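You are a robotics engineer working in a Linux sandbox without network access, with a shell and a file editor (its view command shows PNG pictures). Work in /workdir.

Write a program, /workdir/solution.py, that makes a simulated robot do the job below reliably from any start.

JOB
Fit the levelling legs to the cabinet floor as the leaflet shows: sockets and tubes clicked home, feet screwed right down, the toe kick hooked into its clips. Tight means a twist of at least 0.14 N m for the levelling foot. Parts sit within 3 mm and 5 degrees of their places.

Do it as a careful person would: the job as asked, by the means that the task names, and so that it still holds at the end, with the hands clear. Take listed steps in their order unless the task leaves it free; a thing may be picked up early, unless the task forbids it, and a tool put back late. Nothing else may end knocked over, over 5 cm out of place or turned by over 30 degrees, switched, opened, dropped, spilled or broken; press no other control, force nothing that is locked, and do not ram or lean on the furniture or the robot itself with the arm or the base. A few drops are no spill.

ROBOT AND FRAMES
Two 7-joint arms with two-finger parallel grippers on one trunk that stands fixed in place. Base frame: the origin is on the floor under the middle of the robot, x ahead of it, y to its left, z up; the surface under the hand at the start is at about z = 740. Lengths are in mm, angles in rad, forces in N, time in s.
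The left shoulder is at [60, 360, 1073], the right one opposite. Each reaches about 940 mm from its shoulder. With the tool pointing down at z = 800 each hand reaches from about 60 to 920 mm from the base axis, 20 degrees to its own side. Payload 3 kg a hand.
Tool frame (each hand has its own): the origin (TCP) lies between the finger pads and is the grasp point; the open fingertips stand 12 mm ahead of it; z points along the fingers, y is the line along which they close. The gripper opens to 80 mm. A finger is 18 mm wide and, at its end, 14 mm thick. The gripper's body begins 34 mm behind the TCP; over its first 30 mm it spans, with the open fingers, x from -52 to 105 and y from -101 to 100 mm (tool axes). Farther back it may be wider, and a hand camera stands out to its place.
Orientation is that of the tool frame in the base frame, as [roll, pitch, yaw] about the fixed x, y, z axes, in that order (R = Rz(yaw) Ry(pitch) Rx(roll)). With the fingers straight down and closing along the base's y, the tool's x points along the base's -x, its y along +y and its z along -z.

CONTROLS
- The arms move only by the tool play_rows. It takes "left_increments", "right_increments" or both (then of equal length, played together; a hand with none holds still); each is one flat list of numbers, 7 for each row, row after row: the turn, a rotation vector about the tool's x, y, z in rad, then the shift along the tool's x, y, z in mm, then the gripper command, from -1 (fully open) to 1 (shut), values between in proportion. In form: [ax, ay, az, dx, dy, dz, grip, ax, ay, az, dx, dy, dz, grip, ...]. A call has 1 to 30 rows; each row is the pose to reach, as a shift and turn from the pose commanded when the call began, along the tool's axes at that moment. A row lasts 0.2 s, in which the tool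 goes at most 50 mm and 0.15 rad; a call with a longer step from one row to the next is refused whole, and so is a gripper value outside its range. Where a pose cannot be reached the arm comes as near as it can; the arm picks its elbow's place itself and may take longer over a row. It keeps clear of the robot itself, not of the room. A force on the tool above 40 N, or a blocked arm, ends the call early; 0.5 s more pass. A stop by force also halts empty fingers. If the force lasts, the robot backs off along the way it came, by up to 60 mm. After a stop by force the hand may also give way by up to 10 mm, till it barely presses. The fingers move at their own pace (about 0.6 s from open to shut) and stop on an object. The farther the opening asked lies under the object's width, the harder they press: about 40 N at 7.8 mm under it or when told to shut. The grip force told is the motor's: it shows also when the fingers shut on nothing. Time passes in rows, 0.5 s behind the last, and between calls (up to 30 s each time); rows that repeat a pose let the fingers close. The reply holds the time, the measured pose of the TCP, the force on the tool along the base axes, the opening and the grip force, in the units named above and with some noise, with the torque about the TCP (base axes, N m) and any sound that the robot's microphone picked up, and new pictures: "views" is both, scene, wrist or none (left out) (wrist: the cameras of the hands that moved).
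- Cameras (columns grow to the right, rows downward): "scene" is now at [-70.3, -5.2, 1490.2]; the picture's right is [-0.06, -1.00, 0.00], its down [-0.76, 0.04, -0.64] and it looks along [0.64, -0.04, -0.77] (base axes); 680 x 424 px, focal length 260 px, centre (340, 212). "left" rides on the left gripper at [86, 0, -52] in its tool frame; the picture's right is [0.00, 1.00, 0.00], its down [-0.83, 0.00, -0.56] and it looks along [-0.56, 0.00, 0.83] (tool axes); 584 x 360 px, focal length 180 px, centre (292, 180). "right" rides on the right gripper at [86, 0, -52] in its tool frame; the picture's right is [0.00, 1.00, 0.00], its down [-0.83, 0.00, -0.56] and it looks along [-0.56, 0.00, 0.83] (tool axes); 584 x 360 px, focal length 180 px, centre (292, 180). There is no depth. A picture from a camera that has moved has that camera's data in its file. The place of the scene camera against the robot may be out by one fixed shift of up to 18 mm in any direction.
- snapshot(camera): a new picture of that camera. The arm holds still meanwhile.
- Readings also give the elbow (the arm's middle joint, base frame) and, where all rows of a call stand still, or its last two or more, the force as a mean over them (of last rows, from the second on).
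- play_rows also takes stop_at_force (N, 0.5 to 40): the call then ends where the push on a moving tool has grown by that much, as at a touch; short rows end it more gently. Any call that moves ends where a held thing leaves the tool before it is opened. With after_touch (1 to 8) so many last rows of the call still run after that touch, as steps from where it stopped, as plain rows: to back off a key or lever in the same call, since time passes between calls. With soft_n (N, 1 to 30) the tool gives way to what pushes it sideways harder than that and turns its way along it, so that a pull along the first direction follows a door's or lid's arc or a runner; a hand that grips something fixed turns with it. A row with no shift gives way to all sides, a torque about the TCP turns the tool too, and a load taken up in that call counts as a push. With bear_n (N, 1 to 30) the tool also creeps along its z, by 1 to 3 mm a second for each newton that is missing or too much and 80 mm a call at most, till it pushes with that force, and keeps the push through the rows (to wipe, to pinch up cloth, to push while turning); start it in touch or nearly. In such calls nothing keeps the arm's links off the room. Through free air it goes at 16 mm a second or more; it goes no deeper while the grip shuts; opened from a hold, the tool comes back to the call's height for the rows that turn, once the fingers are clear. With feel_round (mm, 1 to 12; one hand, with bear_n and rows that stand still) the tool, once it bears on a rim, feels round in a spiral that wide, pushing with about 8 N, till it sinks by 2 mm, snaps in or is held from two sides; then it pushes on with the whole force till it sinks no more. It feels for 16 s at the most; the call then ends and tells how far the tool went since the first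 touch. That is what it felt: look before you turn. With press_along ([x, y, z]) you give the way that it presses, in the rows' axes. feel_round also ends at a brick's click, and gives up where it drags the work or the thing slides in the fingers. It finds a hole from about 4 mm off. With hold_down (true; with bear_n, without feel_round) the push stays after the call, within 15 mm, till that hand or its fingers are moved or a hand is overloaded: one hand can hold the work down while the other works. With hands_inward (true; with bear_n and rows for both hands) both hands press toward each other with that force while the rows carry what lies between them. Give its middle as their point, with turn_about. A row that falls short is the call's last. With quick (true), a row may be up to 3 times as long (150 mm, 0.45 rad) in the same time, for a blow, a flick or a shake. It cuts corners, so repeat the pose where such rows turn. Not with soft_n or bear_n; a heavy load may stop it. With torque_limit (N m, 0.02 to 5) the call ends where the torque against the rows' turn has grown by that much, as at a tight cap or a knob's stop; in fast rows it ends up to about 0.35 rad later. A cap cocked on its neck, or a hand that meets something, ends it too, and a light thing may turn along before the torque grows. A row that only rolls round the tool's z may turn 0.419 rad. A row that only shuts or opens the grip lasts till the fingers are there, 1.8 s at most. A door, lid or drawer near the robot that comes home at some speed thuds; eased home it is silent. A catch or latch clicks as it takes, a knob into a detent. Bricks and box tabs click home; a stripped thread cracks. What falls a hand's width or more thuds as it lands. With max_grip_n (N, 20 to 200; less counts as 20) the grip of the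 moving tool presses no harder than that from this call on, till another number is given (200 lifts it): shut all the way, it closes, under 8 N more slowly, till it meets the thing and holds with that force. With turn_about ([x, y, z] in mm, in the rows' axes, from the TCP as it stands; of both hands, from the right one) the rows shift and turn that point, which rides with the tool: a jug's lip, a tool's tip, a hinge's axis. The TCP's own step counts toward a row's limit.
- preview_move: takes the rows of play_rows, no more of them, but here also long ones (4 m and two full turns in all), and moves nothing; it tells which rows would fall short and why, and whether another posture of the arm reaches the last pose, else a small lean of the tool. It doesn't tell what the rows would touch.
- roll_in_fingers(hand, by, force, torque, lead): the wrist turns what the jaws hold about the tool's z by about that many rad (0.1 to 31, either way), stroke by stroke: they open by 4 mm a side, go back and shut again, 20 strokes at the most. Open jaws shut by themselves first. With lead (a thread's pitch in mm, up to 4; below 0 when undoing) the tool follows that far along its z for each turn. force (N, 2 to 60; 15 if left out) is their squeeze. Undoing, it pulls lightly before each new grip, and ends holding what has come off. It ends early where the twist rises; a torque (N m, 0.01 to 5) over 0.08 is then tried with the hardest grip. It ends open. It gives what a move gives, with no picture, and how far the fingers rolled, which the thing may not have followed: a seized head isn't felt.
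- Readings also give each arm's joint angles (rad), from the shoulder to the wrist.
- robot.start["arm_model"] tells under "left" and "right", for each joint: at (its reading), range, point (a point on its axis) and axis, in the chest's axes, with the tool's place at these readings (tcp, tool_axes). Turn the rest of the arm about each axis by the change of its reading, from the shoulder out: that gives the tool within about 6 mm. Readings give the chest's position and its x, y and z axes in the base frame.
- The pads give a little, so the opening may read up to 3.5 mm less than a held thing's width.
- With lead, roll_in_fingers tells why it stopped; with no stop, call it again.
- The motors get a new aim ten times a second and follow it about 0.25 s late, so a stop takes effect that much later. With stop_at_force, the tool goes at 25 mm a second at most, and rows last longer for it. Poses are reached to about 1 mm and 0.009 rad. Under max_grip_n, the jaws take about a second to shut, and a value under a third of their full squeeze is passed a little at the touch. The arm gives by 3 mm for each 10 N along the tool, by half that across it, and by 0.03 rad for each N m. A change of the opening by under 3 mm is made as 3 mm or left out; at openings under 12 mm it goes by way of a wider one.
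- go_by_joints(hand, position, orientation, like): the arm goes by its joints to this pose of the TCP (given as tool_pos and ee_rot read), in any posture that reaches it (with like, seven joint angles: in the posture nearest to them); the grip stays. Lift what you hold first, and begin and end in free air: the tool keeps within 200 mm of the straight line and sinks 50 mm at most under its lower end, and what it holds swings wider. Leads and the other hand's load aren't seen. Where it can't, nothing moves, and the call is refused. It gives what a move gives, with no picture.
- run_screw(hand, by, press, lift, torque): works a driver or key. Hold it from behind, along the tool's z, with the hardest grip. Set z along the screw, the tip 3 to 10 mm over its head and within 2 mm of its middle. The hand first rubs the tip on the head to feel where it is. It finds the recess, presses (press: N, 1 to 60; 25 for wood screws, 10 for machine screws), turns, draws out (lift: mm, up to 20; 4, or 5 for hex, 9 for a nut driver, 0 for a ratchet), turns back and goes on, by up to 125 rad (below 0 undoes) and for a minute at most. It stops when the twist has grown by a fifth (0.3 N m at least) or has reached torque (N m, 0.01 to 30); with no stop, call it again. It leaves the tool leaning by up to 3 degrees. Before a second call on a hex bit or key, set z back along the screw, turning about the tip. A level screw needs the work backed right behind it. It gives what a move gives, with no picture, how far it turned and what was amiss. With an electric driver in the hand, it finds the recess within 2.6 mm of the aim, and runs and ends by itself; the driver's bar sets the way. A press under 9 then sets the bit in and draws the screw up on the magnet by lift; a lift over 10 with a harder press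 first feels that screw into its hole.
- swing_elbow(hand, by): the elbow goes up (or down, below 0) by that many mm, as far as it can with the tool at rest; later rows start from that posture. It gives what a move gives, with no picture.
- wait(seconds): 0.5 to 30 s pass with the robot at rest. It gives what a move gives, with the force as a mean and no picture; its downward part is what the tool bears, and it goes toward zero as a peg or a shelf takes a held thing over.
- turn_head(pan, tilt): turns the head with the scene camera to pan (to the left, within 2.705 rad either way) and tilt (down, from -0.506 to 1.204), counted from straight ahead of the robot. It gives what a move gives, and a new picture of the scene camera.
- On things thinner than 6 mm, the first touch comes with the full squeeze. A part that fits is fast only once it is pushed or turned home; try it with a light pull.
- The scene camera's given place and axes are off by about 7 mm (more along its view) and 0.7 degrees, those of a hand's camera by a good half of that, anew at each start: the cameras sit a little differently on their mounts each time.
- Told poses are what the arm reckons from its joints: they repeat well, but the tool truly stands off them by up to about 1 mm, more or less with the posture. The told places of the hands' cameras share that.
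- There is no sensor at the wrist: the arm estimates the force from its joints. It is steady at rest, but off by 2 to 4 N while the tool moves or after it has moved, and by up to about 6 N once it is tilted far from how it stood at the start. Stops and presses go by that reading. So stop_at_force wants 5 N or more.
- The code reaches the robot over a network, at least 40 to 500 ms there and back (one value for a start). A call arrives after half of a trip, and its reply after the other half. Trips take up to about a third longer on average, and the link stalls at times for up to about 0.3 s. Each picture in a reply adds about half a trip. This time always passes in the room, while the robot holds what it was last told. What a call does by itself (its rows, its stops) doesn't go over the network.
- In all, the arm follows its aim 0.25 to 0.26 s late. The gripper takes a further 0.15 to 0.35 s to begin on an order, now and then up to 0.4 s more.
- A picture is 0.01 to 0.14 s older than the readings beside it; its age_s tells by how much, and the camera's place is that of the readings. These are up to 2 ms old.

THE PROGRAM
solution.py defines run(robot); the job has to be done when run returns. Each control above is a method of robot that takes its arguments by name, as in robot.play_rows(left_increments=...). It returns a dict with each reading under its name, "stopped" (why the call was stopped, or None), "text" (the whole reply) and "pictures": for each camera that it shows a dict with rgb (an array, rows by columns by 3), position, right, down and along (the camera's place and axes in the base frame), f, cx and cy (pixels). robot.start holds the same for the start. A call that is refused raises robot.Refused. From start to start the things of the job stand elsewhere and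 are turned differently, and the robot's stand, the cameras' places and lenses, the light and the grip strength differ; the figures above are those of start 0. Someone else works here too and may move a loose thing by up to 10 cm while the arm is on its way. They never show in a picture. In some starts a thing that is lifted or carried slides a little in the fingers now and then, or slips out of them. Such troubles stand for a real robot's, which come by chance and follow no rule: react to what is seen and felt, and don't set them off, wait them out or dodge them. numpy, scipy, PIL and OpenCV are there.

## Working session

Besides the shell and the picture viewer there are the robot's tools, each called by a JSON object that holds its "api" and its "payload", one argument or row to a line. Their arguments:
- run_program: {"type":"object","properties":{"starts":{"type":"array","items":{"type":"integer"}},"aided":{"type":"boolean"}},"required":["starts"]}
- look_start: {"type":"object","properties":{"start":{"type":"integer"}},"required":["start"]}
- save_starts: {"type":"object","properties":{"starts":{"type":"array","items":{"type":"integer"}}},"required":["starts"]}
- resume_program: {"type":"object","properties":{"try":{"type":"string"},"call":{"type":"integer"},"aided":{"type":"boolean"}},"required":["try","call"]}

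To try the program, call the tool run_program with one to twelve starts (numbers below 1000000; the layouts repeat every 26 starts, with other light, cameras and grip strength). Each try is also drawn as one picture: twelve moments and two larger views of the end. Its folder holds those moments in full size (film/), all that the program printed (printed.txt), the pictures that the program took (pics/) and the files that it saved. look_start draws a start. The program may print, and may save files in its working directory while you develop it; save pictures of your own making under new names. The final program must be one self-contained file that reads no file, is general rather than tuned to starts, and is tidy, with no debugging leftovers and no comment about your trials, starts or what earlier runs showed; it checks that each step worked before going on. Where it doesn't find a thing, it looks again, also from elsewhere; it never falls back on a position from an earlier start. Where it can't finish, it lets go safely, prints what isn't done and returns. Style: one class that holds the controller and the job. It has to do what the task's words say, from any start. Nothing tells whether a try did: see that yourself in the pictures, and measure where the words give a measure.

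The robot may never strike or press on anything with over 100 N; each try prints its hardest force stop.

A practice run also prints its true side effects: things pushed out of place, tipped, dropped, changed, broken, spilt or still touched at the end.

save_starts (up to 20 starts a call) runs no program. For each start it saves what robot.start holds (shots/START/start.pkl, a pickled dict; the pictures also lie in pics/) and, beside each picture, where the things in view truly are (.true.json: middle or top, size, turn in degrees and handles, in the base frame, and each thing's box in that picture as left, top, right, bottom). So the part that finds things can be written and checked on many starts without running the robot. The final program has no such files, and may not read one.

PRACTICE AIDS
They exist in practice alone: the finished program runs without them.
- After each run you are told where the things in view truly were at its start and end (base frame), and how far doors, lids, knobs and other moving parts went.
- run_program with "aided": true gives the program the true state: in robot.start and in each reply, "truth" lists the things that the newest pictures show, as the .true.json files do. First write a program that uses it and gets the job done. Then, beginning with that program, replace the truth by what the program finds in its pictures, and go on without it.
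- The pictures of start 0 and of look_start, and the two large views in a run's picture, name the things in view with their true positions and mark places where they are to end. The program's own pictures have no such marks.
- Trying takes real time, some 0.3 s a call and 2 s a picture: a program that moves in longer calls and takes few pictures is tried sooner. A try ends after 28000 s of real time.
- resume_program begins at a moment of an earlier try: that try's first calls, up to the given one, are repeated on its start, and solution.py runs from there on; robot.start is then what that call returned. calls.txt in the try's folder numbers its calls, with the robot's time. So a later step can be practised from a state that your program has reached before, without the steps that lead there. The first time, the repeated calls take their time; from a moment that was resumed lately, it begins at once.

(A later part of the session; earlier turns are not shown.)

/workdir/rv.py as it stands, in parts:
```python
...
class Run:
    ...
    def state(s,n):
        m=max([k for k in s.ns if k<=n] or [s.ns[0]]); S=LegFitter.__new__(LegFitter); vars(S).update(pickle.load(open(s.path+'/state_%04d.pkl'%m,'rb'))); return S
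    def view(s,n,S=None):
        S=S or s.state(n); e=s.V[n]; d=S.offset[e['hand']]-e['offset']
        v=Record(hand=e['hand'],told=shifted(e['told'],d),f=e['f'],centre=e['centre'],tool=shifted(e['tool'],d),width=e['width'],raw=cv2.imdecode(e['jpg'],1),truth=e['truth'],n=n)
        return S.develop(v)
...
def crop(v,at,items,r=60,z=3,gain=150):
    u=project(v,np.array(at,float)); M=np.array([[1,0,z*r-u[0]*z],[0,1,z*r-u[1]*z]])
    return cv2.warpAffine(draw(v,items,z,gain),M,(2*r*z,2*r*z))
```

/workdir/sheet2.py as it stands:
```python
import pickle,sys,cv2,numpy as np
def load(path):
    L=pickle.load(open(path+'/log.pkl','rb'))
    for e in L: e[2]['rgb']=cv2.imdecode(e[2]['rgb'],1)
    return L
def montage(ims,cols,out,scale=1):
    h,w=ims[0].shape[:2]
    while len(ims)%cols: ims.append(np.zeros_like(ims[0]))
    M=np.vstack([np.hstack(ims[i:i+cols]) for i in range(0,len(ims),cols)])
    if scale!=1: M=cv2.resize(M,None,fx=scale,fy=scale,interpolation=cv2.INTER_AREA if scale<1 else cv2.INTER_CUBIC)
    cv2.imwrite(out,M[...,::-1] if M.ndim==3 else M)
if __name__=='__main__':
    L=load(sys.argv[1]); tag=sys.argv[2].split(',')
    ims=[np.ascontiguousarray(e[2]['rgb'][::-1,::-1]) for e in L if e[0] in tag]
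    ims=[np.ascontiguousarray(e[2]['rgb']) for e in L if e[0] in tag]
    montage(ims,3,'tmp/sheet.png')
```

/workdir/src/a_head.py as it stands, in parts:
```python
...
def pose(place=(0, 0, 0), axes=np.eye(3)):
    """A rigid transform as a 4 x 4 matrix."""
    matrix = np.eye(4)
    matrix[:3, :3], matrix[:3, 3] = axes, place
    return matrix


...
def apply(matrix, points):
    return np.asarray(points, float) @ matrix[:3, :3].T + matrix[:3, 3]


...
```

```bash
cd /workdir && cat src/e_job.py
```

```text
    # ------------------------------------------------------------------------ planning

    def legs_with(self, kind):
        return [part.leg for part in self.fitted if part.kind == kind]

    def open_legs(self, kind):
        """The legs that are ready for a kind of part and still lack it; clips go on the front ones."""
        ready = {'socket': range(4), 'tube': self.legs_with('socket')}.get(kind, self.legs_with('tube'))
        return [leg for leg in ready if leg not in self.legs_with(kind) and (kind != 'clip' or HOLES[leg, 0] < 0)]

    def seat(self, leg, height, yaw=np.pi):
        return self.panel.pose @ pose(HOLES[leg] + height * UP, turn(UP, yaw))

    def postures(self, hand, tools, points):
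        """For tool poses reached from behind and above: the postures on top, and the strain of the way."""
        backs = tools @ pose(-BACK_OFF * UP)
        tops = self.raised(backs, points)
        low, strain = self.inverse(hand, tools)
        middle, more = self.inverse(hand, backs, low)
        angles, most = self.inverse(hand, tops, middle)
        cramped = self.clearance(carried(tops, points), self.fixtures) < 15
        return angles, np.where(cramped, np.inf, np.maximum(strain, np.maximum(more, most)))

    def best_fit(self, hand, kind, within):
        """The easiest leg and turn at which a hand can fit a part that it holds so, or none."""
        yaws = [np.pi] if kind == 'clip' else np.arange(16) * np.pi / 8
        choices = list(product(self.open_legs(kind), yaws))
        tools = np.array([self.seat(leg, SHAPES[kind].home, yaw) @ np.linalg.inv(within) for leg, yaw in choices])
        points = np.vstack([hand_points(60.0), apply(within, skin_of(kind))])
        tops = self.raised(shifted(tools, (SHAPES[kind].entry - SHAPES[kind].home + LOOK_RISE) * UP), points)
        low, strain = self.inverse(hand, tools)
        angles, more = self.inverse(hand, tops, low)
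        strain = np.maximum(strain, more) + 0.5 * (1 + tools[:, 0, 0])
        for k in np.argsort(strain):
            leg, yaw = choices[k]
            others = [thing for thing in self.things() if getattr(thing, 'leg', None) != leg]
            if np.isfinite(strain[k]) and self.clearance(carried(tools[k:k + 1], hand_points(60.0)), others)[0] > 5:
                return Record(cost=strain[k], leg=leg, yaw=yaw, angles=angles[k])
        return None

    def best_rest(self, hand, part, grip, rest, choosy=True):
        """The easiest free place on the panel where a hand can leave a part, if choosy for a better pick; or none."""
        spots = grid(range(-110, 111, 44), range(-110, 111, 55), [0])
        spots = apply(self.panel.pose, spots[np.linalg.norm(spots[:, None] - HOLES, axis=2).min(1) > 55])
        others = self.things(part, self.panel)
        spots = spots[self.clearance(spots[:, None] + 30 * UP, others, 90) > 40]
        places = np.array([pose(spot, turn(UP, yaw)) @ rest.pose for spot in spots
                           for yaw in np.arange(12) * np.pi / 6]).reshape(-1, 4, 4)
        tools = places @ grip.tool
        points = np.vstack([hand_points(grip.width + 16), apply(np.linalg.inv(grip.tool), skin_of(part.kind))])
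        gaps = np.min([self.clearance(carried(tools @ pose(-back * UP), points), others) for back in (0, BACK_OFF)], 0)
        places, tools, gaps = places[gaps > 10], tools[gaps > 10], gaps[gaps > 10]
        if not len(places):
            return None
        angles, strain = self.postures(hand, tools, points)
        costs = strain + (25 - gaps) / 8
        for k in np.argsort(costs)[:60]:
            if np.isfinite(costs[k]) and (not choosy or self.leads_on(part, places[k], rest.picks)):
                return Record(cost=costs[k], pose=places[k], angles=angles[k])
        return None

    def leads_on(self, part, placed, picks):
        """Whether a part left at a pose is easy to take in a grip with fewer picks to come."""
        better = [grip for grip in grips(part.kind) if grip.picks < picks]
        tools = np.array([grasp.tool for grasp in self.grasps(part, placed, better) if grasp.gap > 3.9])
        return len(tools) and any(self.postures(hand, tools, hand_points(80.0))[1].min() < 2 for hand in HANDS)

    def leeway(self, part, tools, opening, most):
        """The room round the open hand on its way to each of some tool poses and up from them."""
        gaps = np.where((tilt(tools) > 114) & (abs(tools[:, 2, 1]) < 0.55), most, 0.0)
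        for back, rise in ((0, 0), (18, 0), (BACK_OFF, 0), (0, 20), (0, 50), (BACK_OFF, 25), (BACK_OFF, 60)):
            live = np.flatnonzero(gaps > 2)
            clouds = carried(shifted(tools[live] @ pose(-back * UP), rise * UP), hand_points(opening))
            gaps[live] = np.minimum(gaps[live], self.clearance(clouds, self.things(part), 12))
        return gaps

    def risk(self, part, tool, gap):
        """The cost of a grasp for being tight, slanted or like one that has failed."""
        again = sum(np.linalg.norm(tool - failed, axis=0)[:3].max() < 0.45 and apart(tool, failed)[0] < 30
                    for failed in self.failed_grasps)
        return ((12 - gap) / 3.2) ** 2 + ((180 - tilt(tool)) / 40) ** 2 + 6 * tool[2, 1] ** 2 + 5 * again + 3 * part.tries

    def grasps(self, part, placed, among):
        """The grasps of a part at a pose, in some grips, that the room round it allows."""
        found = []
        for width, play in product({grip.width for grip in among}, (11, 24)):
            choices = [(grip, frame @ grip.tool) for grip in among if grip.width == width
                       for frame in ([placed] if part.kind == 'clip' or grip.rough else spun(placed))]
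            gaps = self.leeway(part, np.array([tool for _, tool in choices]), min(width + play, 80), play / 2)
            found += [Record(part=part, grip=grip, tool=tool, opening=min(width + play, 80), gap=gap,
                             cost=grip.cost + self.risk(part, tool, gap))
                      for (grip, tool), gap in zip(choices, gaps) if gap > 2]
        return found

    def scoops(self, part):
        """Rough grasps that take a part out of a tight corner."""
        if part.kind != 'clip':
            part.pose = levelled(part.pose)
        found = self.grasps(part, part.pose, rough_grips(part.kind, part.pose))
        for grasp in found:
            grasp.grip.rests = rests_for(part.kind, grasp.grip.tool, grasp.grip.width)
        return found

    def plan(self, grasps):
        """The best next pick among some grasps of a kind of part: to fit one, or to set one down better."""
        plans = []
        for hand in HANDS:
            fits, best = {}, {}
            for grasp in grasps:
                if not grasp.grip.rough and not grasp.grip.picks and id(grasp.grip) not in fits:
                    fits[id(grasp.grip)] = self.best_fit(hand, grasp.part.kind, np.linalg.inv(grasp.grip.tool))
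                fit = fits.get(id(grasp.grip))
                for rest in [None] if fit else grasp.grip.rests[:2]:
                    cost = grasp.cost + (rest or fit).cost
                    key = (id(grasp.part), rest and rest.picks, *np.round(grasp.tool[:3, 1:3], 2).ravel())
                    if key not in best or cost < best[key].cost:
                        best[key] = Record(**{**vars(grasp), 'cost': cost}, hand=hand, rest=rest)
            if best:
                choices = list(best.values())
                angles, strain = self.postures(hand, np.array([plan.tool for plan in choices]), hand_points(80.0))
                for plan, posture, cost in zip(choices, angles, strain):
                    plan.angles, plan.cost = posture, plan.cost + cost
                plans += [plan for plan in choices if np.isfinite(plan.cost)]
        chosen, places = None, {}
        for plan in sorted(plans, key=lambda plan: plan.cost):
            if chosen and plan.cost > chosen.cost - 1:
                break
            if plan.rest:
                key = (plan.hand, id(plan.rest))
                if key not in places:
                    places[key] = self.best_rest(plan.hand, plan.part, plan.grip, plan.rest)
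                plan.place = places[key]
                plan.cost += plan.place.cost if plan.place else np.inf
            if np.isfinite(plan.cost) and (chosen is None or plan.cost < chosen.cost):
                chosen = plan
        return chosen

    # ------------------------------------------------------------------------ handling

    def width(self, hand):
        return self.state[hand + '_width']

    def check_hold(self, hand):
        if abs(self.width(hand) - self.held[hand].width) > 7:
            raise Lost

    def height(self, hand):
        """How high over the panel the held part is."""
        return (self.measured(hand) @ self.held[hand].within)[2, 3] - self.panel.pose[2, 3]

    def pick(self, plan):
        """Take a part as planned, after checking it from close by; false if the plan no longer suits."""
        hand, part, planned = plan.hand, plan.part, plan.part.pose
        if not self.travel(hand, plan.angles):
            self.failed_grasps.append(plan.tool)
            return False
        self.set_opening(hand, plan.opening)
        views = [self.look(hand)]
        if not self.undisturbed(views[0]):
            raise Lost(*views)
        arrived = self.glide(hand, plan.tool @ pose(-BACK_OFF * UP))
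        views.append(self.look(hand))
        if not self.confirm(part, views) or not self.undisturbed(views[1]):
            raise Lost(views[1])
        tool = part.pose @ np.linalg.inv(planned) @ plan.tool
        gap = self.clearance(apply(tool, hand_points(plan.opening))[None], self.things(part))[0]
        moved, turned = apart(planned, part.pose)
        if moved > 12 or turned > 10 or gap < 1.5 or not arrived or not self.reach(hand, tool @ pose(-22 * UP)):
            self.failed_grasps += [plan.tool] * int(moved < 2)
            self.rise(hand)
            return False
        if not self.glide(hand, tool, 6, stop_at_force=9):
            self.failed_grasps.append(plan.tool)
            self.withdraw(hand)
            raise Lost
        self.set_opening(hand, 0)
        self.loose, self.fixtures = ([thing for thing in group if thing is not part] for group in (self.loose, self.fixtures))
        self.held[hand] = Record(part=part, width=plan.grip.width, within=np.linalg.inv(plan.grip.tool))
        if plan.grip.rough and self.width(hand) > 8:
            self.held[hand].width = float(round(self.width(hand)))
        if abs(self.width(hand) - self.held[hand].width) > 6:
            self.failed_grasps.append(plan.tool)
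            self.let_go(hand)
            raise Lost
        self.lift(hand, 25, 8)
        self.check_hold(hand)
        self.rise(hand)
        return True

    def withdraw(self, hand):
        """Draw the open hand back along its fingers, then up."""
        self.glide(hand, self.measured(hand) @ pose(-BACK_OFF * UP), 12)
        self.rise(hand)

    def unload(self, hand):
        """Ease off a push till the hand barely presses."""
        for _ in range(4):
            force = self.state[hand + '_ft_force'][2]
            if force < 4:
                return
            self.lift(hand, 0.36 * force, 4)

    def let_go(self, hand):
        width, self.held[hand] = max(self.held[hand].width, self.width(hand)), None
        self.set_opening(hand, round(width) + 16)
        self.withdraw(hand)

    def carry(self, hand, angles):
        """Carry the held part to a posture; false if that is not reached."""
        self.check_hold(hand)
        arrived = self.travel(hand, angles)
        self.check_hold(hand)
        return arrived

    def set_down(self, hand, place):
        """Lower the held part to a place till it stands there, and let it go; false if the place is not reached."""
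        load = self.held[hand]
        if not self.carry(hand, place.angles):
            return False
        margin = 9 if self.look_in_hand(hand) else 30
        goal = place.pose @ np.linalg.inv(load.within)
        if not self.reach(hand, shifted(goal, margin * UP)):
            self.rise(hand)
            return False
        self.check_hold(hand)
        self.glide(hand, shifted(goal, -7 * UP), 1.5, stop_at_force=6)
        self.check_hold(hand)
        self.unload(hand)
        load.part.pose, load.part.views = place.pose, []
        (self.fixtures if load.part is self.kick else self.loose).append(load.part)
        self.let_go(hand)
        return True

    def put_aside(self, hand):
        """Put the toe kick back in its holder, or another held part on the panel in the best rest there is."""
        load = self.held[hand]
        self.rise(hand)
        grip = Record(tool=np.linalg.inv(load.within), width=load.width)
        if load.part is self.kick:
            holder = next(thing.pose for thing in self.fixtures if thing.kind == 'holder')
            places = [Record(pose=holder, angles=self.postures(hand, holder @ grip.tool[None], self.load_points(hand))[0][0])]
        else:
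            places = (self.best_rest(hand, load.part, grip, rest, choosy) for choosy in (True, False)
                      for rest in rests_for(load.part.kind, grip.tool, grip.width))
        if not any(place and self.set_down(hand, place) for place in places):
            self.lift(hand, BENCH_Z + 15 - self.measured(hand)[2, 3], 5, stop_at_force=6)
            self.let_go(hand)
            raise Lost

    def bear(self, hand, force, rows, **options):
        """Push down with a force."""
        down = (self.measured(hand)[:3, :3].T @ -UP).tolist()
        self.play(hand, [np.eye(4)] * rows, bear_n=force, press_along=down, **options)
        self.check_hold(hand)

    def sink(self, hand):
        """Let the held part down under a light push till it goes no farther."""
        for _ in range(8):
            before = self.height(hand)
            self.bear(hand, 8, 10)
            deep = self.height(hand) < SHAPES[self.held[hand].part.kind].rest + 2
            if before - self.height(hand) < 1 or (deep and self.state[hand + '_ft_force'][2] > 6):
                return

    def slide_in(self, hand, seat):
        """Slide the held part lightly into a seat, given as its pose on the panel; false if it will not go."""
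        load = self.held[hand]
        shape = SHAPES[load.part.kind]
        above = shifted(seat, (shape.entry + 6) * UP) @ np.linalg.inv(load.within)
        for aside in (0, 4, -4):
            if not self.reach(hand, above @ pose([aside, 0, 0])):
                return False
            self.sink(hand)
            if self.height(hand) > shape.entry - 6:
                self.bear(hand, 10, 8, feel_round=4)
                self.sink(hand)
            if self.height(hand) < shape.rest + 5.5:
                return True
            self.unload(hand)
            self.lift(hand, above[2, 3] - self.measured(hand)[2, 3], 5)
        return False

    def fit(self, hand):
        """Fit the held part to a leg, or else set it down for another try."""
        load = self.held[hand]
        kind = load.part.kind
        finish = {'clip': self.leave, 'foot': self.screw_down}.get(kind, self.click_home)
        for _ in range(2):
            fit = self.best_fit(hand, kind, load.within)
            view = fit and self.carry(hand, fit.angles) and self.look_in_hand(hand)
            if not view or tilt(load.part.pose) > 20:
                break
            self.track_panel(view, load.part)
            load.snaps, load.leg = self.snaps, fit.leg
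            if self.slide_in(hand, self.seat(fit.leg, 0, fit.yaw)) and finish(hand):
                self.fitted.append(Record(kind=kind, leg=fit.leg, pose=self.seat(fit.leg, SHAPES[kind].home), views=[]))
                return
            if self.held[hand] is None:
                raise Lost
            self.rise(hand)
        self.put_aside(hand)

    def click_home(self, hand):
        """Push the held part till it snaps in, or till a light pull shows that it has."""
        for force in (16, 22, 27, 30, 30):
            self.bear(hand, force, 8)
            if self.snaps > self.held[hand].snaps:
                return self.leave(hand)
        self.unload(hand)
        before = self.height(hand)
        self.lift(hand, 6, 0.4, stop_at_force=5)
        return self.height(hand) < before + 3 and self.leave(hand)

    def leave(self, hand):
        self.unload(hand)
        self.let_go(hand)
        return True

    def screw_down(self, hand):
        """Turn the foot in from the middle of its tube till it is tight."""
        self.unload(hand)
        load, self.held[hand] = self.held[hand], None
        self.set_opening(hand, load.width + 14)
        axes = tool_axes(heading(-self.measured(hand)[:3, 0]))
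        self.reach(hand, pose(self.seat(load.leg, SHAPES['foot'].rest + 13)[:3, 3], axes))
        rolled, tight = 0.0, False
        while rolled < 45 and not tight:
            self.state = self.robot.roll_in_fingers(hand=hand, by=22, lead=2.5, torque=TIGHT)
            rolled += max(self.state['fingers rolled'], 1)
            tight = 'torque' in (self.state['stopped'] or '')
        self.opening[hand] = 80.0
        self.withdraw(hand)
        return tight

    def skew_of(self, clip):
        """Look at a fitted clip and give the angle by which its pocket is off the front."""
        hand = 'left' if clip.pose[1, 3] > self.panel.pose[1, 3] else 'right'
        views = [self.look_over(hand, apply(clip.pose, POCKET), yaw, pitch, 200) for yaw, pitch in ((0, 0), (0.5, 0.2))]
        views = [screened(view, [part for part in self.fitted if part.kind == 'foot']) for view in views if view]
        starts = [self.seat(clip.leg, SHAPES['clip'].home, np.pi + skew) for skew in np.arange(-3, 4) * 0.25]
        clip.pose, share = max((fit_outline(views, 'clip', start, [0.3] * 3 + [0.002, 0.002, 0.3], (5, 3, 2, 2))
                                for start in starts), key=lambda entry: entry[1])
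        if share < 0.25:
            raise Unfinished('a clip does not show on its tube')
        return heading(self.panel.pose[:3, :3].T @ -clip.pose[:3, 0])

    def square_clip(self, clip):
        """Turn a fitted clip's pocket to the front by closing the fingers on it."""
        for _ in range(3):
            if abs(self.skew_of(clip)) < 0.04:
                return
            front = self.seat(clip.leg, SHAPES['clip'].home)
            tool = pose(apply(front, POCKET), tool_axes(heading(-front[:3, 0]), np.radians(42))) @ pose(-5 * UP)
            ways = {hand: self.postures(hand, tool[None], hand_points(80.0)) for hand in HANDS}
            hand = min(HANDS, key=lambda hand: ways[hand][1][0])
            if self.travel(hand, ways[hand][0][0]):
                self.set_opening(hand, 80)
                if self.reach(hand, tool @ pose(-BACK_OFF * UP)) and self.glide(hand, tool, 6, stop_at_force=9):
                    self.set_opening(hand, 28)
                    self.set_opening(hand, 60)
                self.withdraw(hand)

    def hang_kick(self):
        """Take the toe kick by its top edge and lower its hooks into the clips; false if that fails."""
        holds = [pose(KICK_HOLD * [side, 1, 1], tool_axes(yaw)) for side, yaw in ((-1, 0), (1, np.pi))]
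        points = [np.vstack([hand_points(40.0), apply(np.linalg.inv(hold), skin_of('kick'))]) for hold in holds]
        seat = self.panel.pose @ pose(KICK_SEAT, turn(UP, -np.pi / 2))
        ends = np.array([self.kick.pose, shifted(seat, 46 * UP), shifted(seat, [-110, 0, 46])])
        ways = [(hand, hold, *self.postures(hand, ends @ hold, outer)) for hand in HANDS for hold, outer in zip(holds, points)]
        hand, hold, angles, strain = min(ways, key=lambda way: way[3].max())
        grip = Record(tool=hold, width=12.0, rough=False)
        plan = Record(hand=hand, part=self.kick, tool=self.kick.pose @ hold, grip=grip, opening=40.0, angles=angles[0])
        if not np.isfinite(strain.max()) or not self.pick(plan):
            raise Lost
        for _ in range(3):
            view = self.carry(hand, angles[2]) and self.look_in_hand(hand)
            if not view or not self.carry(hand, angles[1]):
                break
            before = shifted(seat, [-8, 0, SHAPES['kick'].entry + 6]) @ np.linalg.inv(self.held[hand].within)
            if self.reach(hand, shifted(before, 45 * UP)) and self.reach(hand, before) and self.slide_in(hand, seat):
                self.bear(hand, 16, 8)
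                self.kick.pose, self.kick.leg = shifted(seat, SHAPES['kick'].home * UP), None
                self.fitted.append(self.kick)
                return self.leave(hand)
            self.rise(hand)
        self.put_aside(hand)
        return False

    # ------------------------------------------------------------------------ the job

    def advance(self, kind):
        """Make one pick that brings a part of a kind nearer to being fitted."""
        parts = [part for part in self.loose if part.kind == kind]
        for part in parts if kind == 'tube' else ():
            self.look_into(part)
        plan = (self.plan([grasp for part in parts for grasp in self.grasps(part, part.pose, grips(kind))])
                or self.plan([grasp for part in parts for grasp in self.scoops(part)]))
        if plan is None:
            raise Lost
        if not self.pick(plan):
            plan.part.tries += 1
        elif plan.rest is None:
            self.fit(plan.hand)
        elif not self.set_down(plan.hand, plan.place):
            self.put_aside(plan.hand)

    def fit_all(self, kind, count):
        """Fit every part of a kind, finding the parts anew whenever one is not where it was."""
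        for _ in range(4 + 8 * count):
            if len(self.legs_with(kind)) == count:
                return
            try:
                self.hang_kick() if kind == 'kick' else self.advance(kind)
            except Lost as lost:
                self.free_hands()
                if self.surveys > MOST_SURVEYS:
                    break
                self.survey(*lost.args)
        if len(self.legs_with(kind)) < count:
            raise Unfinished(f'{len(self.legs_with(kind))} of {count} {kind} parts are fitted, and none of the later steps')

    def free_hands(self):
        """Set down whatever is still in the fingers, and lift the open hands clear."""
        for hand in [hand for hand in HANDS if hand not in self.parked]:
            self.unload(hand)
            while self.held[hand] and self.width(hand) > 5:
                self.held[hand].width = float(round(self.width(hand)))
                with suppress(Lost):
                    self.put_aside(hand)
            self.held[hand] = None
            self.rise(hand)
            self.set_opening(hand, 80)

    def survey_bench(self):
        for hand in HANDS:
            self.park(hand)
        views = [view for hand in HANDS[::-1] for view in self.calibrate(hand)]
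        views = [self.develop(view) for view in views]
        self.find_fixtures(views)
        self.find_kick(views)
        self.loose = self.find_parts(views)
        if self.missing():
            self.survey(*views)

    def work(self):
        try:
            self.survey_bench()
            for kind, count in NEEDED.items():
                self.fit_all(kind, count)
            for clip in [part for part in self.fitted if part.kind == 'clip']:
                self.square_clip(clip)
            self.fit_all('kick', 1)
        except (Unfinished, self.robot.Refused) as reason:
            print('Not done:', reason)
            self.free_hands()
        for hand in HANDS:
            self.park(hand)


def run(robot):
    LegFitter(robot).work()
```

```bash
cd /workdir && cat hook.py && cat rv.py && cat p1.py && cat p5.py && ls runs | tail -20
```

```text
# ======================================================================== development hook
import pickle, time, traceback, base64, zlib
np.set_printoptions(precision=1, suppress=True, linewidth=200)
RESUME = None
class Spy:
    def __init__(s, r):
        s.r = r; s.start = r.start; s.Refused = r.Refused; s.n = 0; s.t = 0; s.truth = None; s.trace = open('trace.txt', 'w')
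    def __getattr__(s, name):
        f = getattr(s.r, name)
        def g(**kw):
            try: rep = f(**kw); s.n += 1
            except s.r.Refused as e:
                print('   REFUSED', s.n, name, str(e)[:200]); raise
            s.t = rep.get('time', s.t)
            if name == 'snapshot': s.truth = rep.get('truth')
            else:
                h = kw.get('hand') or ('left' if 'left_increments' in kw else 'right' if 'right_increments' in kw else getattr(s, 'h', 'left')); s.h = h
                extra = [l for l in rep['text'].split('\n') if l and not l.startswith(('left_', 'right_', 'chest', 'head', 'time', 'left joints', 'right joints', 'stops so'))]
                opt = {k: v for k, v in kw.items() if k in ('bear_n', 'feel_round', 'stop_at_force', 'by', 'torque')}
                inc = kw.get(h + '_increments')
                line = '%d %.0fs %s %s %s %s -> %s F%s w%.1f %s' % (s.n, s.t, name, h[0], opt or '', '%dx%s' % (len(inc) // 7, np.array(inc[-4:])) if inc else '', rep[h + '_tool_pos'], rep[h + '_ft_force'], rep[h + '_width'], extra or '')
                print(line, file=s.trace, flush=True)
                if (rep['stopped'] and (not opt or 'limit' in rep['stopped'])) or any(w in rep['text'] for w in ('thud', 'crack', 'fell short', 'short of')): print('   !!', line[:420])
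            return rep
        return g
VIEWS = []
def _err(S, kind, placed):
    T = [t for t in (S.robot.truth or []) if t['name'].endswith(kind if kind != 'kick' else 'board')]
    if not T: return ''
    c = apply(placed, [10.3, 0, 0]) if kind == 'clip' else apply(placed, [0, 5, 0]) if kind == 'kick' else placed[:3, 3]
    t = min(T, key=lambda t: np.linalg.norm(c - t['centre']))
    e = 'err%s dt%.0f' % (c - t['centre'], tilt(placed) - t['tilt'])
    if kind == 'clip': e += ' dyaw%.0f' % ((np.degrees(heading(placed[:3, 0])) - t['yaw'] + 270) % 360 - 180)
    return e
def _wrap(name, after=None, before=None):
    if not hasattr(LegFitter, name): return
    f = getattr(LegFitter, name)
    def g(S, *a, **k):
        if before: before(S, *a)
        t0 = time.process_time()
        try: r = f(S, *a, **k)
        except Lost:
            print('  [%d] %s LOST' % (S.robot.n, name)); raise
        if after:
            m = after(S, r, *a)
            if m is not None:
                m = '  [%d %.0fs] %s %s' % (S.robot.n, S.robot.t, name, m); print(m, flush=True); print(m, file=S.robot.trace, flush=True)
        return r
    setattr(LegFitter, name, g)
def _keep(S, v, hand):
    VIEWS.append(dict(n=S.robot.n, hand=hand, told=v.told, f=v.f, centre=v.centre, tool=v.tool, width=v.width, offset=S.offset[hand].copy(),
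                      jpg=cv2.imencode('.png', v.raw)[1], truth=S.robot.truth))
def _dump(S, *a):
    keep = [(t, t.views) for t in S.things() + [S.kick] if hasattr(t, 'views')]
    for t, _ in keep: t.views = []
    pickle.dump({k: v for k, v in vars(S).items() if k != 'robot'}, open('state_%04d.pkl' % S.robot.n, 'wb'))
    for t, v in keep: t.views = v
def _pl(S, p, *a):
    if p is None: return 'NONE'
    return '%s %s at%s t%d lean%d gap%d cost%.0f -> %s' % (p.hand + ' ROUGH' * p.grip.rough, p.part.kind, p.part.pose[:3, 3].round(), tilt(p.part.pose), 180 - tilt(p.tool), p.gap, p.cost,
        'rest t%d lean%d at%s' % (tilt(p.rest.pose), 180 - tilt(p.place.pose @ p.grip.tool), p.place.pose[:2, 3].round()) if p.rest else 'fit')
_wrap('look', lambda S, v, hand: _keep(S, v, hand))
_wrap('plan', _pl, _dump)
_wrap('hang_kick', lambda S, r: str(r), _dump)
_wrap('find_parts', lambda S, r, v: ' '.join('%s%d' % (p.kind[0], tilt(p.pose)) + ('v%.0f' % p.vote if p.kind == 'tube' else '') for p in r), _dump)
_wrap('calibrate', lambda S, r, h: '%s off%s mount%s panel%s' % (h, S.offset[h], S.mount[h] * [1, 1, 1, 1e3, 1e3, 1e3], S.panel.pose[:3, 3]))
_wrap('confirm', lambda S, r, p, v: '%s %s t%d v%.1f %s' % (r, p.kind, tilt(p.pose), getattr(p, 'vote', 0), _err(S, p.kind, p.pose)))
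_wrap('undisturbed', lambda S, r, v: None if r else 'False')
_wrap('pick', lambda S, r, p: None if r else 'False')
_wrap('travel', lambda S, r, *a: None if r else 'False')
_wrap('reach', lambda S, r, *a: None if r else 'False')
def _ih(S, r, h):
    L = S.held[h]
    if r is None: return 'None w%.1f' % S.state[h + '_width']
    m = getattr(S, '_w0', np.eye(4)); d = apart(m, L.within)
    VIEWS[-1].update(kind=L.part.kind, nominal=m, found=L.within)
    return 'moved%s %.1fdeg w%.1f %s' % (L.within[:3, 3] - m[:3, 3], d[1], S.state[h + '_width'], _err(S, L.part.kind, L.part.pose))
_wrap('look_in_hand', _ih, lambda S, h: setattr(S, '_w0', S.held[h].within))
_wrap('slide_in', lambda S, r, h, f: '%s h%.1f off%s' % (r, S.height(h), (S.measured(h) @ S.held[h].within)[:2, 3] - f[:2, 3]))
_wrap('skew_of', lambda S, r, c: '%.1fdeg %s' % (np.degrees(r), _err(S, 'clip', c.pose)))
_wrap('set_down', lambda S, r, *a: None if r else 'False')
for _n in ('click_home', 'screw_down', 'put_aside', 'free_hands'): _wrap(_n, lambda S, r, *a: str(r))
def run(robot):
    spy = Spy(robot)
    if RESUME:
        S = LegFitter.__new__(LegFitter); vars(S).update(pickle.loads(zlib.decompress(base64.b64decode(RESUME[1])))); S.robot = spy; spy.n = RESUME[0]
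        LegFitter.survey_bench = lambda S: None
    else: S = LegFitter(spy)
    try: S.work()
    except Exception: traceback.print_exc(file=__import__('sys').stdout)
    _dump(S); pickle.dump(VIEWS, open('views.pkl', 'wb'))
    print('calls', spy.n, 'views', len(VIEWS), 'time %.0f' % spy.t, 'cpu %.0f' % time.process_time())
import pickle,time,sys,glob,re,os
exec(''.join(open('src/%s.py'%n).read() for n in('a_head','b_vision','c_motion','d_see','e_job')))
from sheet2 import montage
np.set_printoptions(precision=2,suppress=True,linewidth=190)
class Run:
        s.path=path; s.V={v['n']:v for v in pickle.load(open(path+'/views.pkl','rb'))}
        s.ns=sorted(int(re.search(r'state_(\d+)',p).group(1)) for p in glob.glob(path+'/state_*'))
    def state(s,n):
        m=max([k for k in s.ns if k<=n] or [s.ns[0]]); S=LegFitter.__new__(LegFitter); vars(S).update(pickle.load(open(s.path+'/state_%04d.pkl'%m,'rb'))); return S
    def view(s,n,S=None):
        S=S or s.state(n); e=s.V[n]; d=S.offset[e['hand']]-e['offset']
        v=Record(hand=e['hand'],told=shifted(e['told'],d),f=e['f'],centre=e['centre'],tool=shifted(e['tool'],d),width=e['width'],raw=cv2.imdecode(e['jpg'],1),truth=e['truth'],n=n)
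        return S.develop(v)
def draw(v,items,z=1,gain=150):
    im=cv2.resize(np.clip(v.rgb*gain,0,255).astype(np.uint8),None,fx=z,fy=z,interpolation=cv2.INTER_CUBIC)
    for i,(k,p) in enumerate(items):
        for u in project(v,outline(v,k,p,3)[0]):
            if abs(u).max()<2000: cv2.circle(im,tuple(np.round((u+.5)*z-.5).astype(int).tolist()),0,[(0,255,0),(255,0,255),(0,200,255)][i%3],-1)
    return im
def crop(v,at,items,r=60,z=3,gain=150):
    u=project(v,np.array(at,float)); M=np.array([[1,0,z*r-u[0]*z],[0,1,z*r-u[1]*z]])
    return cv2.warpAffine(draw(v,items,z,gain),M,(2*r*z,2*r*z))
import os
exec(open('vt.py').read())
for s in ([int(a) for a in sys.argv[1:]] or DATA):
    S=LegFitter(Fake(s)); S.fixtures,S.loose=pickle.load(open('tmp/found%d.pkl'%s,'rb')); S.panel=S.fixtures[0]; K=os.environ.get('K','socket,tube,clip,foot').split(',')
    print('==',s); t0=time.time()
    for kind in NEEDED:
        if kind not in K:
            S.loose=[q for q in S.loose if q.kind!=kind]; S.fitted+=[Record(kind=kind,leg=l,pose=S.seat(l,SHAPES[kind].home)) for l in S.open_legs(kind)]; continue
        out=[]
        for _ in range(14):
            if not S.open_legs(kind): break
            Q=[q for q in S.loose if q.kind==kind]; p=S.plan([g for q in Q for g in S.grasps(q,q.pose,grips(kind))]) or S.plan([g for q in Q for g in S.scoops(q)])
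            if p is None: out.append('NONE'); break
            txt='%s%d/%d g%d c%.0f'%(p.hand[0]+'ROUGH%d'%p.grip.width*p.grip.rough,tilt(p.part.pose),180-tilt(p.tool),p.gap,p.cost)
            if p.rest is None:
                f=S.best_fit(p.hand,kind,np.linalg.inv(p.grip.tool)); S.loose=[q for q in S.loose if q is not p.part]
                S.fitted.append(Record(kind=kind,leg=f.leg,pose=S.seat(f.leg,SHAPES[kind].home))); out.append(txt+'>L%d'%f.leg)
            else:
                p.part.pose=p.place.pose; out.append(txt+'>r%d/%d'%(tilt(p.rest.pose),180-tilt(p.rest.pose@p.grip.tool)))
        print('  ',kind,' | '.join(out))
    print('   %.0fs'%(time.time()-t0),flush=True)
exec(open('vt.py').read())
s=14;S=LegFitter(Fake(s)); S.fixtures,S.loose=pickle.load(open('tmp/found%d.pkl'%s,'rb')); S.panel=S.fixtures[0]; c=S.panel.pose[:3,3]
p=min([q for q in S.loose if q.kind=='clip'],key=lambda q:q.pose[1,3])
for t in S.things(): print(t.kind,(t.pose[:3,3]-c).round(),round(tilt(t.pose)))
S.loose=[q for q in S.loose if q.kind!='clip']+[p]
G=rough_grips('clip',p.pose); print(len(G)); out=[]
for g in G:
    T=p.pose@g.tool; cl=apply(T,hand_points(g.width+11))[None]
    gs=[(S.clearance(cl,[t],12)[0],t.kind) for t in S.things(p)]
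    out.append((min(gs),g.width,(T[:3,3]-c).round(),round(np.degrees(heading(T[:3,1]))),round(180-tilt(T))))
for o in sorted(out,key=lambda o:-o[0][0])[:12]: print(o)
print(len(S.scoops(p)))
005_start0
006_start6
007_start6
008_start0
009_start0
010_start0
010_start1
011_start10
011_start12
011_start14
011_start19
011_start25
011_start4
011_start5
011_start8
011_start9
012_start0
013_start1
013_start25
013_start6
```

View /workdir/start0/pics/000_scene.png

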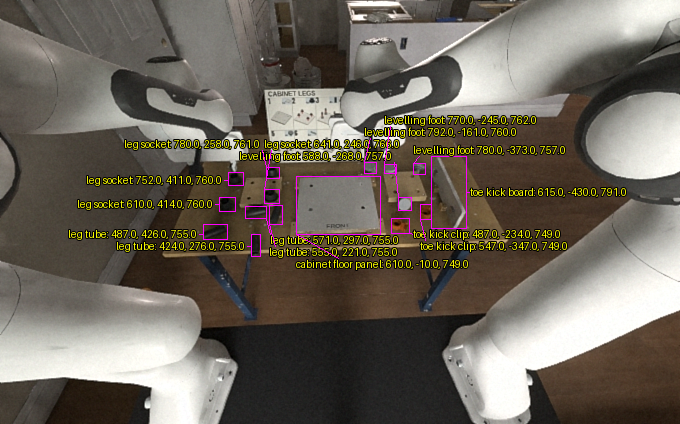

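```bash
cd /workdir && ls runs/013_start25 | head -60 | tr '\n' ' '; echo; tail -42 runs/013_start25/trace.txt | cut -c1-230
```

```text
calls.txt film film.png pics printed.txt solution.py state_0050.pkl state_0087.pkl state_0109.pkl state_0133.pkl state_0154.pkl state_0188.pkl state_0214.pkl state_0248.pkl state_0279.pkl state_0313.pkl state_0335.pkl state_0354.pkl state_0374.pkl state_0394.pkl state_0418.pkl state_0443.pkl state_0466.pkl state_0488.pkl state_0509.pkl state_0534.pkl state_0554.pkl state_0586.pkl state_0611.pkl trace.txt views.pkl 
570 1414s play_rows r  5x[ 0.   0.   0.  -0.6] -> [568.4, -58.9, 858.0] F[0.6, -0.8, 1.3] w62.9 
571 1415s play_rows r  1x[-0.6 -0.4  3.2 -0.6] -> [568.4, -59.6, 855.0] F[-0.1, -0.6, 1.1] w62.9 
572 1483s roll_in_fingers r {'by': 22, 'torque': 0.22}  -> [568.7, -60.4, 849.3] F[0.7, 0.5, 0.5] w73.1 ['fingers rolled: 17.453', 'strokes: 7']
573 1508s roll_in_fingers r {'by': 22, 'torque': 0.22}  -> [568.9, -60.3, 848.5] F[1.5, 0.3, 1.1] w73.0 ['fingers rolled: 1.117', 'strokes: 3', 'stopped: the twist at the wrist rose to the torque asked for']
574 1510s play_rows r  4x[  0.  -0. -45.  -1.] -> [568.9, -60.5, 893.9] F[-0.6, 1.3, 0.7] w79.8 
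  [574 1510s] screw_down True
575 1512s go_by_joints r   -> [449.2, -340.8, 977.8] F[-0.9, 1.7, -0.7] w79.8 
576 1514s go_by_joints r   -> [329.5, -620.4, 1010.0] F[0.8, 2.4, 0.0] w79.8 
577 1517s go_by_joints l   -> [511.9, 141.4, 910.5] F[2.9, -1.0, -1.4] w79.7 
579 1520s go_by_joints l   -> [496.0, 118.7, 902.9] F[1.9, 0.0, -0.7] w79.7 
  [580 1520s] skew_of 1.8deg err[-0.4  0.6 -0.3] dt0 dyaw-1
581 1524s go_by_joints l   -> [330.4, 621.5, 1009.2] F[0.5, -1.2, -1.2] w79.7 
582 1527s go_by_joints r   -> [419.1, -339.1, 985.2] F[0.1, 1.4, 1.4] w79.8 
583 1529s go_by_joints r   -> [509.3, -58.8, 911.3] F[-1.2, 2.2, -0.2] w79.8 
585 1531s go_by_joints r   -> [493.5, -82.0, 903.6] F[-0.9, 0.5, -1.2] w79.8 
  [586 1531s] skew_of -0.3deg err[-0.4 -0.1 -0.5] dt0 dyaw0
587 1537s go_by_joints r   -> [644.2, -384.3, 960.2] F[-0.4, 1.3, -1.8] w79.8 
588 1540s play_rows r  5x[0. 0. 0. 0.] -> [644.2, -384.1, 960.2] F[-0.3, 1.3, -1.8] w39.8 
590 1542s play_rows r  5x[-0.1 -0.  90.5  0. ] -> [644.1, -383.8, 869.8] F[0.9, 1.5, 0.0] w39.8 
  [591 1542s] confirm True kick t0 v0.0 err[0.7 1.1 0.5] dt0
592 1544s play_rows r  2x[ 1.2  0.  21.8  0. ] -> [645.8, -383.9, 848.4] F[-0.4, 2.4, 0.6] w39.8 
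593 1546s play_rows r {'stop_at_force': 9} 4x[-0.4 -0.3 22.4  0. ] -> [645.7, -383.9, 825.3] F[2.4, 1.8, 0.0] w39.8 
594 1548s play_rows r  5x[0. 0. 0. 1.] -> [645.6, -384.6, 825.5] F[2.5, -0.1, 0.8] w11.8 
595 1550s play_rows r  4x[  0.2   0.  -25.    1. ] -> [645.1, -383.5, 849.8] F[0.7, 0.0, -3.4] w11.8 
596 1552s play_rows r  5x[   1.2   -0.2 -112.4    1. ] -> [644.8, -383.6, 963.1] F[0.5, -1.2, -2.8] w11.8 
597 1556s go_by_joints r   -> [411.9, 11.0, 960.7] F[1.3, -0.1, -1.7] w11.8 
  [598 1556s] look_in_hand moved[0. 0. 0.] 0.0deg w11.8 err[-1.1 -2.   0.5] dt-1
599 1558s go_by_joints r   -> [522.0, 11.5, 959.7] F[0.8, 1.0, -3.6] w11.8 
600 1560s play_rows r  3x[ 0.6  8.  54.9  1. ] -> [513.9, 10.3, 904.8] F[-0.4, 2.0, -0.6] w11.8 
601 1562s play_rows r  3x[-0.8 -0.2 45.   1. ] -> [514.1, 11.5, 860.5] F[1.5, -0.9, -0.8] w11.8 
602 1563s play_rows r  1x[ 0.3 -8.   0.7  1. ] -> [522.0, 10.9, 858.9] F[-0.5, 1.9, -2.1] w11.8 
603 1566s play_rows r {'bear_n': 8} 10x[0. 0. 0. 1.] -> [522.3, 10.9, 838.3] F[0.1, 0.6, 2.3] w11.8 
604 1568s play_rows r {'bear_n': 8} 10x[0. 0. 0. 1.] -> [522.4, 10.9, 838.3] F[-0.7, -0.3, 5.8] w11.8 
  [604 1568s] slide_in True h46.4 off[ 0.3 -0.3]
605 1571s play_rows r {'bear_n': 16} 8x[0. 0. 0. 1.] -> [522.6, 10.9, 838.3] F[-3.3, -2.8, 13.9] w11.8 
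606 1572s play_rows r  2x[ 0. -0. -5.  1.] -> [522.5, 10.9, 838.3] F[-0.6, -0.6, 3.6] w11.8 
607 1575s play_rows r  5x[0.  0.  0.  0.3] -> [522.4, 10.6, 838.3] F[-0.1, -0.8, 0.3] w27.8 
608 1577s play_rows r  4x[  0.    0.  -45.    0.3] -> [522.1, 10.4, 882.3] F[-2.4, 0.5, -1.9] w27.8 
609 1578s play_rows r  1x[ -0.   -0.  -10.    0.3] -> [521.7, 10.3, 891.8] F[-0.7, 1.2, -1.8] w27.8 
  [609 1578s] hang_kick True
610 1580s go_by_joints r   -> [424.9, -305.5, 976.1] F[0.9, 1.1, 0.6] w27.8 
611 1583s go_by_joints r   -> [329.8, -620.2, 1010.4] F[0.2, 1.6, -1.7] w27.8 
```

```bash
cd /workdir && grep -n "LOST\|thud\|left the" runs/013_start6/trace.txt runs/013_start6/printed.txt | head -12 | cut -c1-300; n=$(grep -n "thud" runs/013_start6/trace.txt | head -1 | cut -d: -f1); sed -n "$((n-16)),$((n+4))p" runs/013_start6/trace.txt | cut -c1-260
```

```text
runs/013_start6/trace.txt:228:232 460s go_by_joints r   -> [509.7, 52.2, 898.4] F[0.0, -2.0, -0.5] w0.0 ['stopped (right hand): the held thing left the tool; the commanded pose is now the measured one']
runs/013_start6/trace.txt:230:233 462s play_rows r  5x[ 0.  0.  0. -1.] -> [507.2, 55.7, 897.9] F[0.7, 1.8, 0.5] w79.7 ['heard: thud']
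runs/013_start6/printed.txt:46:   !! 232 460s go_by_joints r   -> [509.7, 52.2, 898.4] F[0.0, -2.0, -0.5] w0.0 ['stopped (right hand): the held thing left the tool; the commanded pose is now the measured one']
runs/013_start6/printed.txt:48:  [232] set_down LOST
runs/013_start6/printed.txt:49:   !! 233 462s play_rows r  5x[ 0.  0.  0. -1.] -> [507.2, 55.7, 897.9] F[0.7, 1.8, 0.5] w79.7 ['heard: thud']
  [219 435s] travel False
  [219 435s] pick False
  [219 435s] plan right tube at[455. 127. 752.] t89 lean39 gap4 cost34 -> rest t0 lean50 at[ 543. -110.]
220 437s go_by_joints l   -> [330.6, 618.5, 1010.9] F[0.8, 0.5, -2.0] w46.1 
221 440s go_by_joints r   -> [383.3, -219.1, 978.2] F[-0.4, -0.6, 0.3] w45.6 
222 443s go_by_joints r   -> [436.7, 181.3, 895.2] F[-0.1, 2.6, 2.7] w45.6 
223 445s play_rows r  5x[ 0.  0.  0. -0.] -> [436.6, 181.3, 895.3] F[0.0, 1.8, 2.6] w40.6 
225 448s play_rows r  6x[-66.7   0.2  79.4  -0. ] -> [436.1, 181.6, 792.2] F[0.3, 2.2, 2.4] w40.6 
  [226 448s] confirm True tube t89 v5.1 err[-1.2  0.5 -3.6] dt-0
227 450s play_rows r  2x[ 0.1  0.4 24.  -0. ] -> [441.0, 166.2, 773.3] F[-1.0, 1.2, 1.3] w40.6 
228 452s play_rows r {'stop_at_force': 9} 4x[-0.2  0.1 21.1 -0. ] -> [445.6, 154.0, 756.6] F[0.8, 2.5, 1.4] w40.6 
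229 454s play_rows r  5x[0. 0. 0. 1.] -> [445.6, 153.9, 756.5] F[1.0, 2.6, 1.7] w29.3 
230 455s play_rows r  4x[ 16.1   0.  -19.1   1. ] -> [445.3, 153.7, 781.7] F[0.2, 0.1, 1.0] w29.3 
231 457s play_rows r  5x[ 76.6   0.1 -91.    1. ] -> [444.7, 152.9, 900.8] F[0.4, 0.9, -0.2] w29.3 
232 460s go_by_joints r   -> [509.7, 52.2, 898.4] F[0.0, -2.0, -0.5] w0.0 ['stopped (right hand): the held thing left the tool; the commanded pose is now the measured one']
  [232 460s] travel False
233 462s play_rows r  5x[ 0.  0.  0. -1.] -> [507.2, 55.7, 897.9] F[0.7, 1.8, 0.5] w79.7 ['heard: thud']
  [233 462s] free_hands None
234 466s go_by_joints r   -> [502.4, -87.1, 922.8] F[-0.4, 0.7, -1.1] w79.7 
236 468s go_by_joints r   -> [710.1, -86.3, 916.7] F[-0.7, -1.8, -1.1] w79.7 
238 471s go_by_joints r   -> [709.1, -276.2, 916.6] F[-2.1, -0.6, -0.4] w79.7 
```

```bash
cd /workdir && grep -n "confirm True clip\|skew_of\|look_in_hand.*dyaw" runs/013_start25/trace.txt | cut -c1-140; cat > tmp/c1.py <<'E'
exec(open('rv.py').read())
R=Run('runs/013_start25')
ims=[]
for n in sorted(R.V):
    e=R.V[n]
    if e.get('kind')=='clip':
        v=R.view(n); p=v.tool@e['found']; ims.append(crop(v,apply(p,[25,0,5]),[('clip',p)],r=60,z=4))
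for n in (578,580,584,586):
    v=R.view(n); S=R.state(586); c=min([p for p in S.fitted if p.kind=='clip'],key=lambda p:np.linalg.norm(p.pose[:3,3]-v.tool[:3,3]))
    ims.append(crop(v,apply(c.pose,[25,0,5]),[('clip',c.pose)],r=30,z=8))
cv2.imwrite('tmp/o.png',np.vstack([np.hstack(ims[:3]),np.hstack(ims[3:6])])[...,::-1]); print(len(ims))
E
python3 tmp/c1.py
```

```text
411:  [425 876s] confirm True clip t0 v0.0 err[ 0.6  0.5 -0.1] dt0 dyaw1
418:  [432 888s] look_in_hand moved[1.1 0.  1.6] 0.1deg w37.8 err[ 0.6 -0.1 -1.1] dt0 dyaw-2
435:  [448 922s] confirm True clip t0 v0.0 err[-0.3  1.3 -0.2] dt0 dyaw0
443:  [456 935s] look_in_hand moved[-0.2 -0.   0. ] 1.5deg w59.5 err[-0.4  1.3 -1.3] dt1 dyaw0
575:  [580 1520s] skew_of 1.8deg err[-0.4  0.6 -0.3] dt0 dyaw-1
580:  [586 1531s] skew_of -0.3deg err[-0.4 -0.1 -0.5] dt0 dyaw0
6
```

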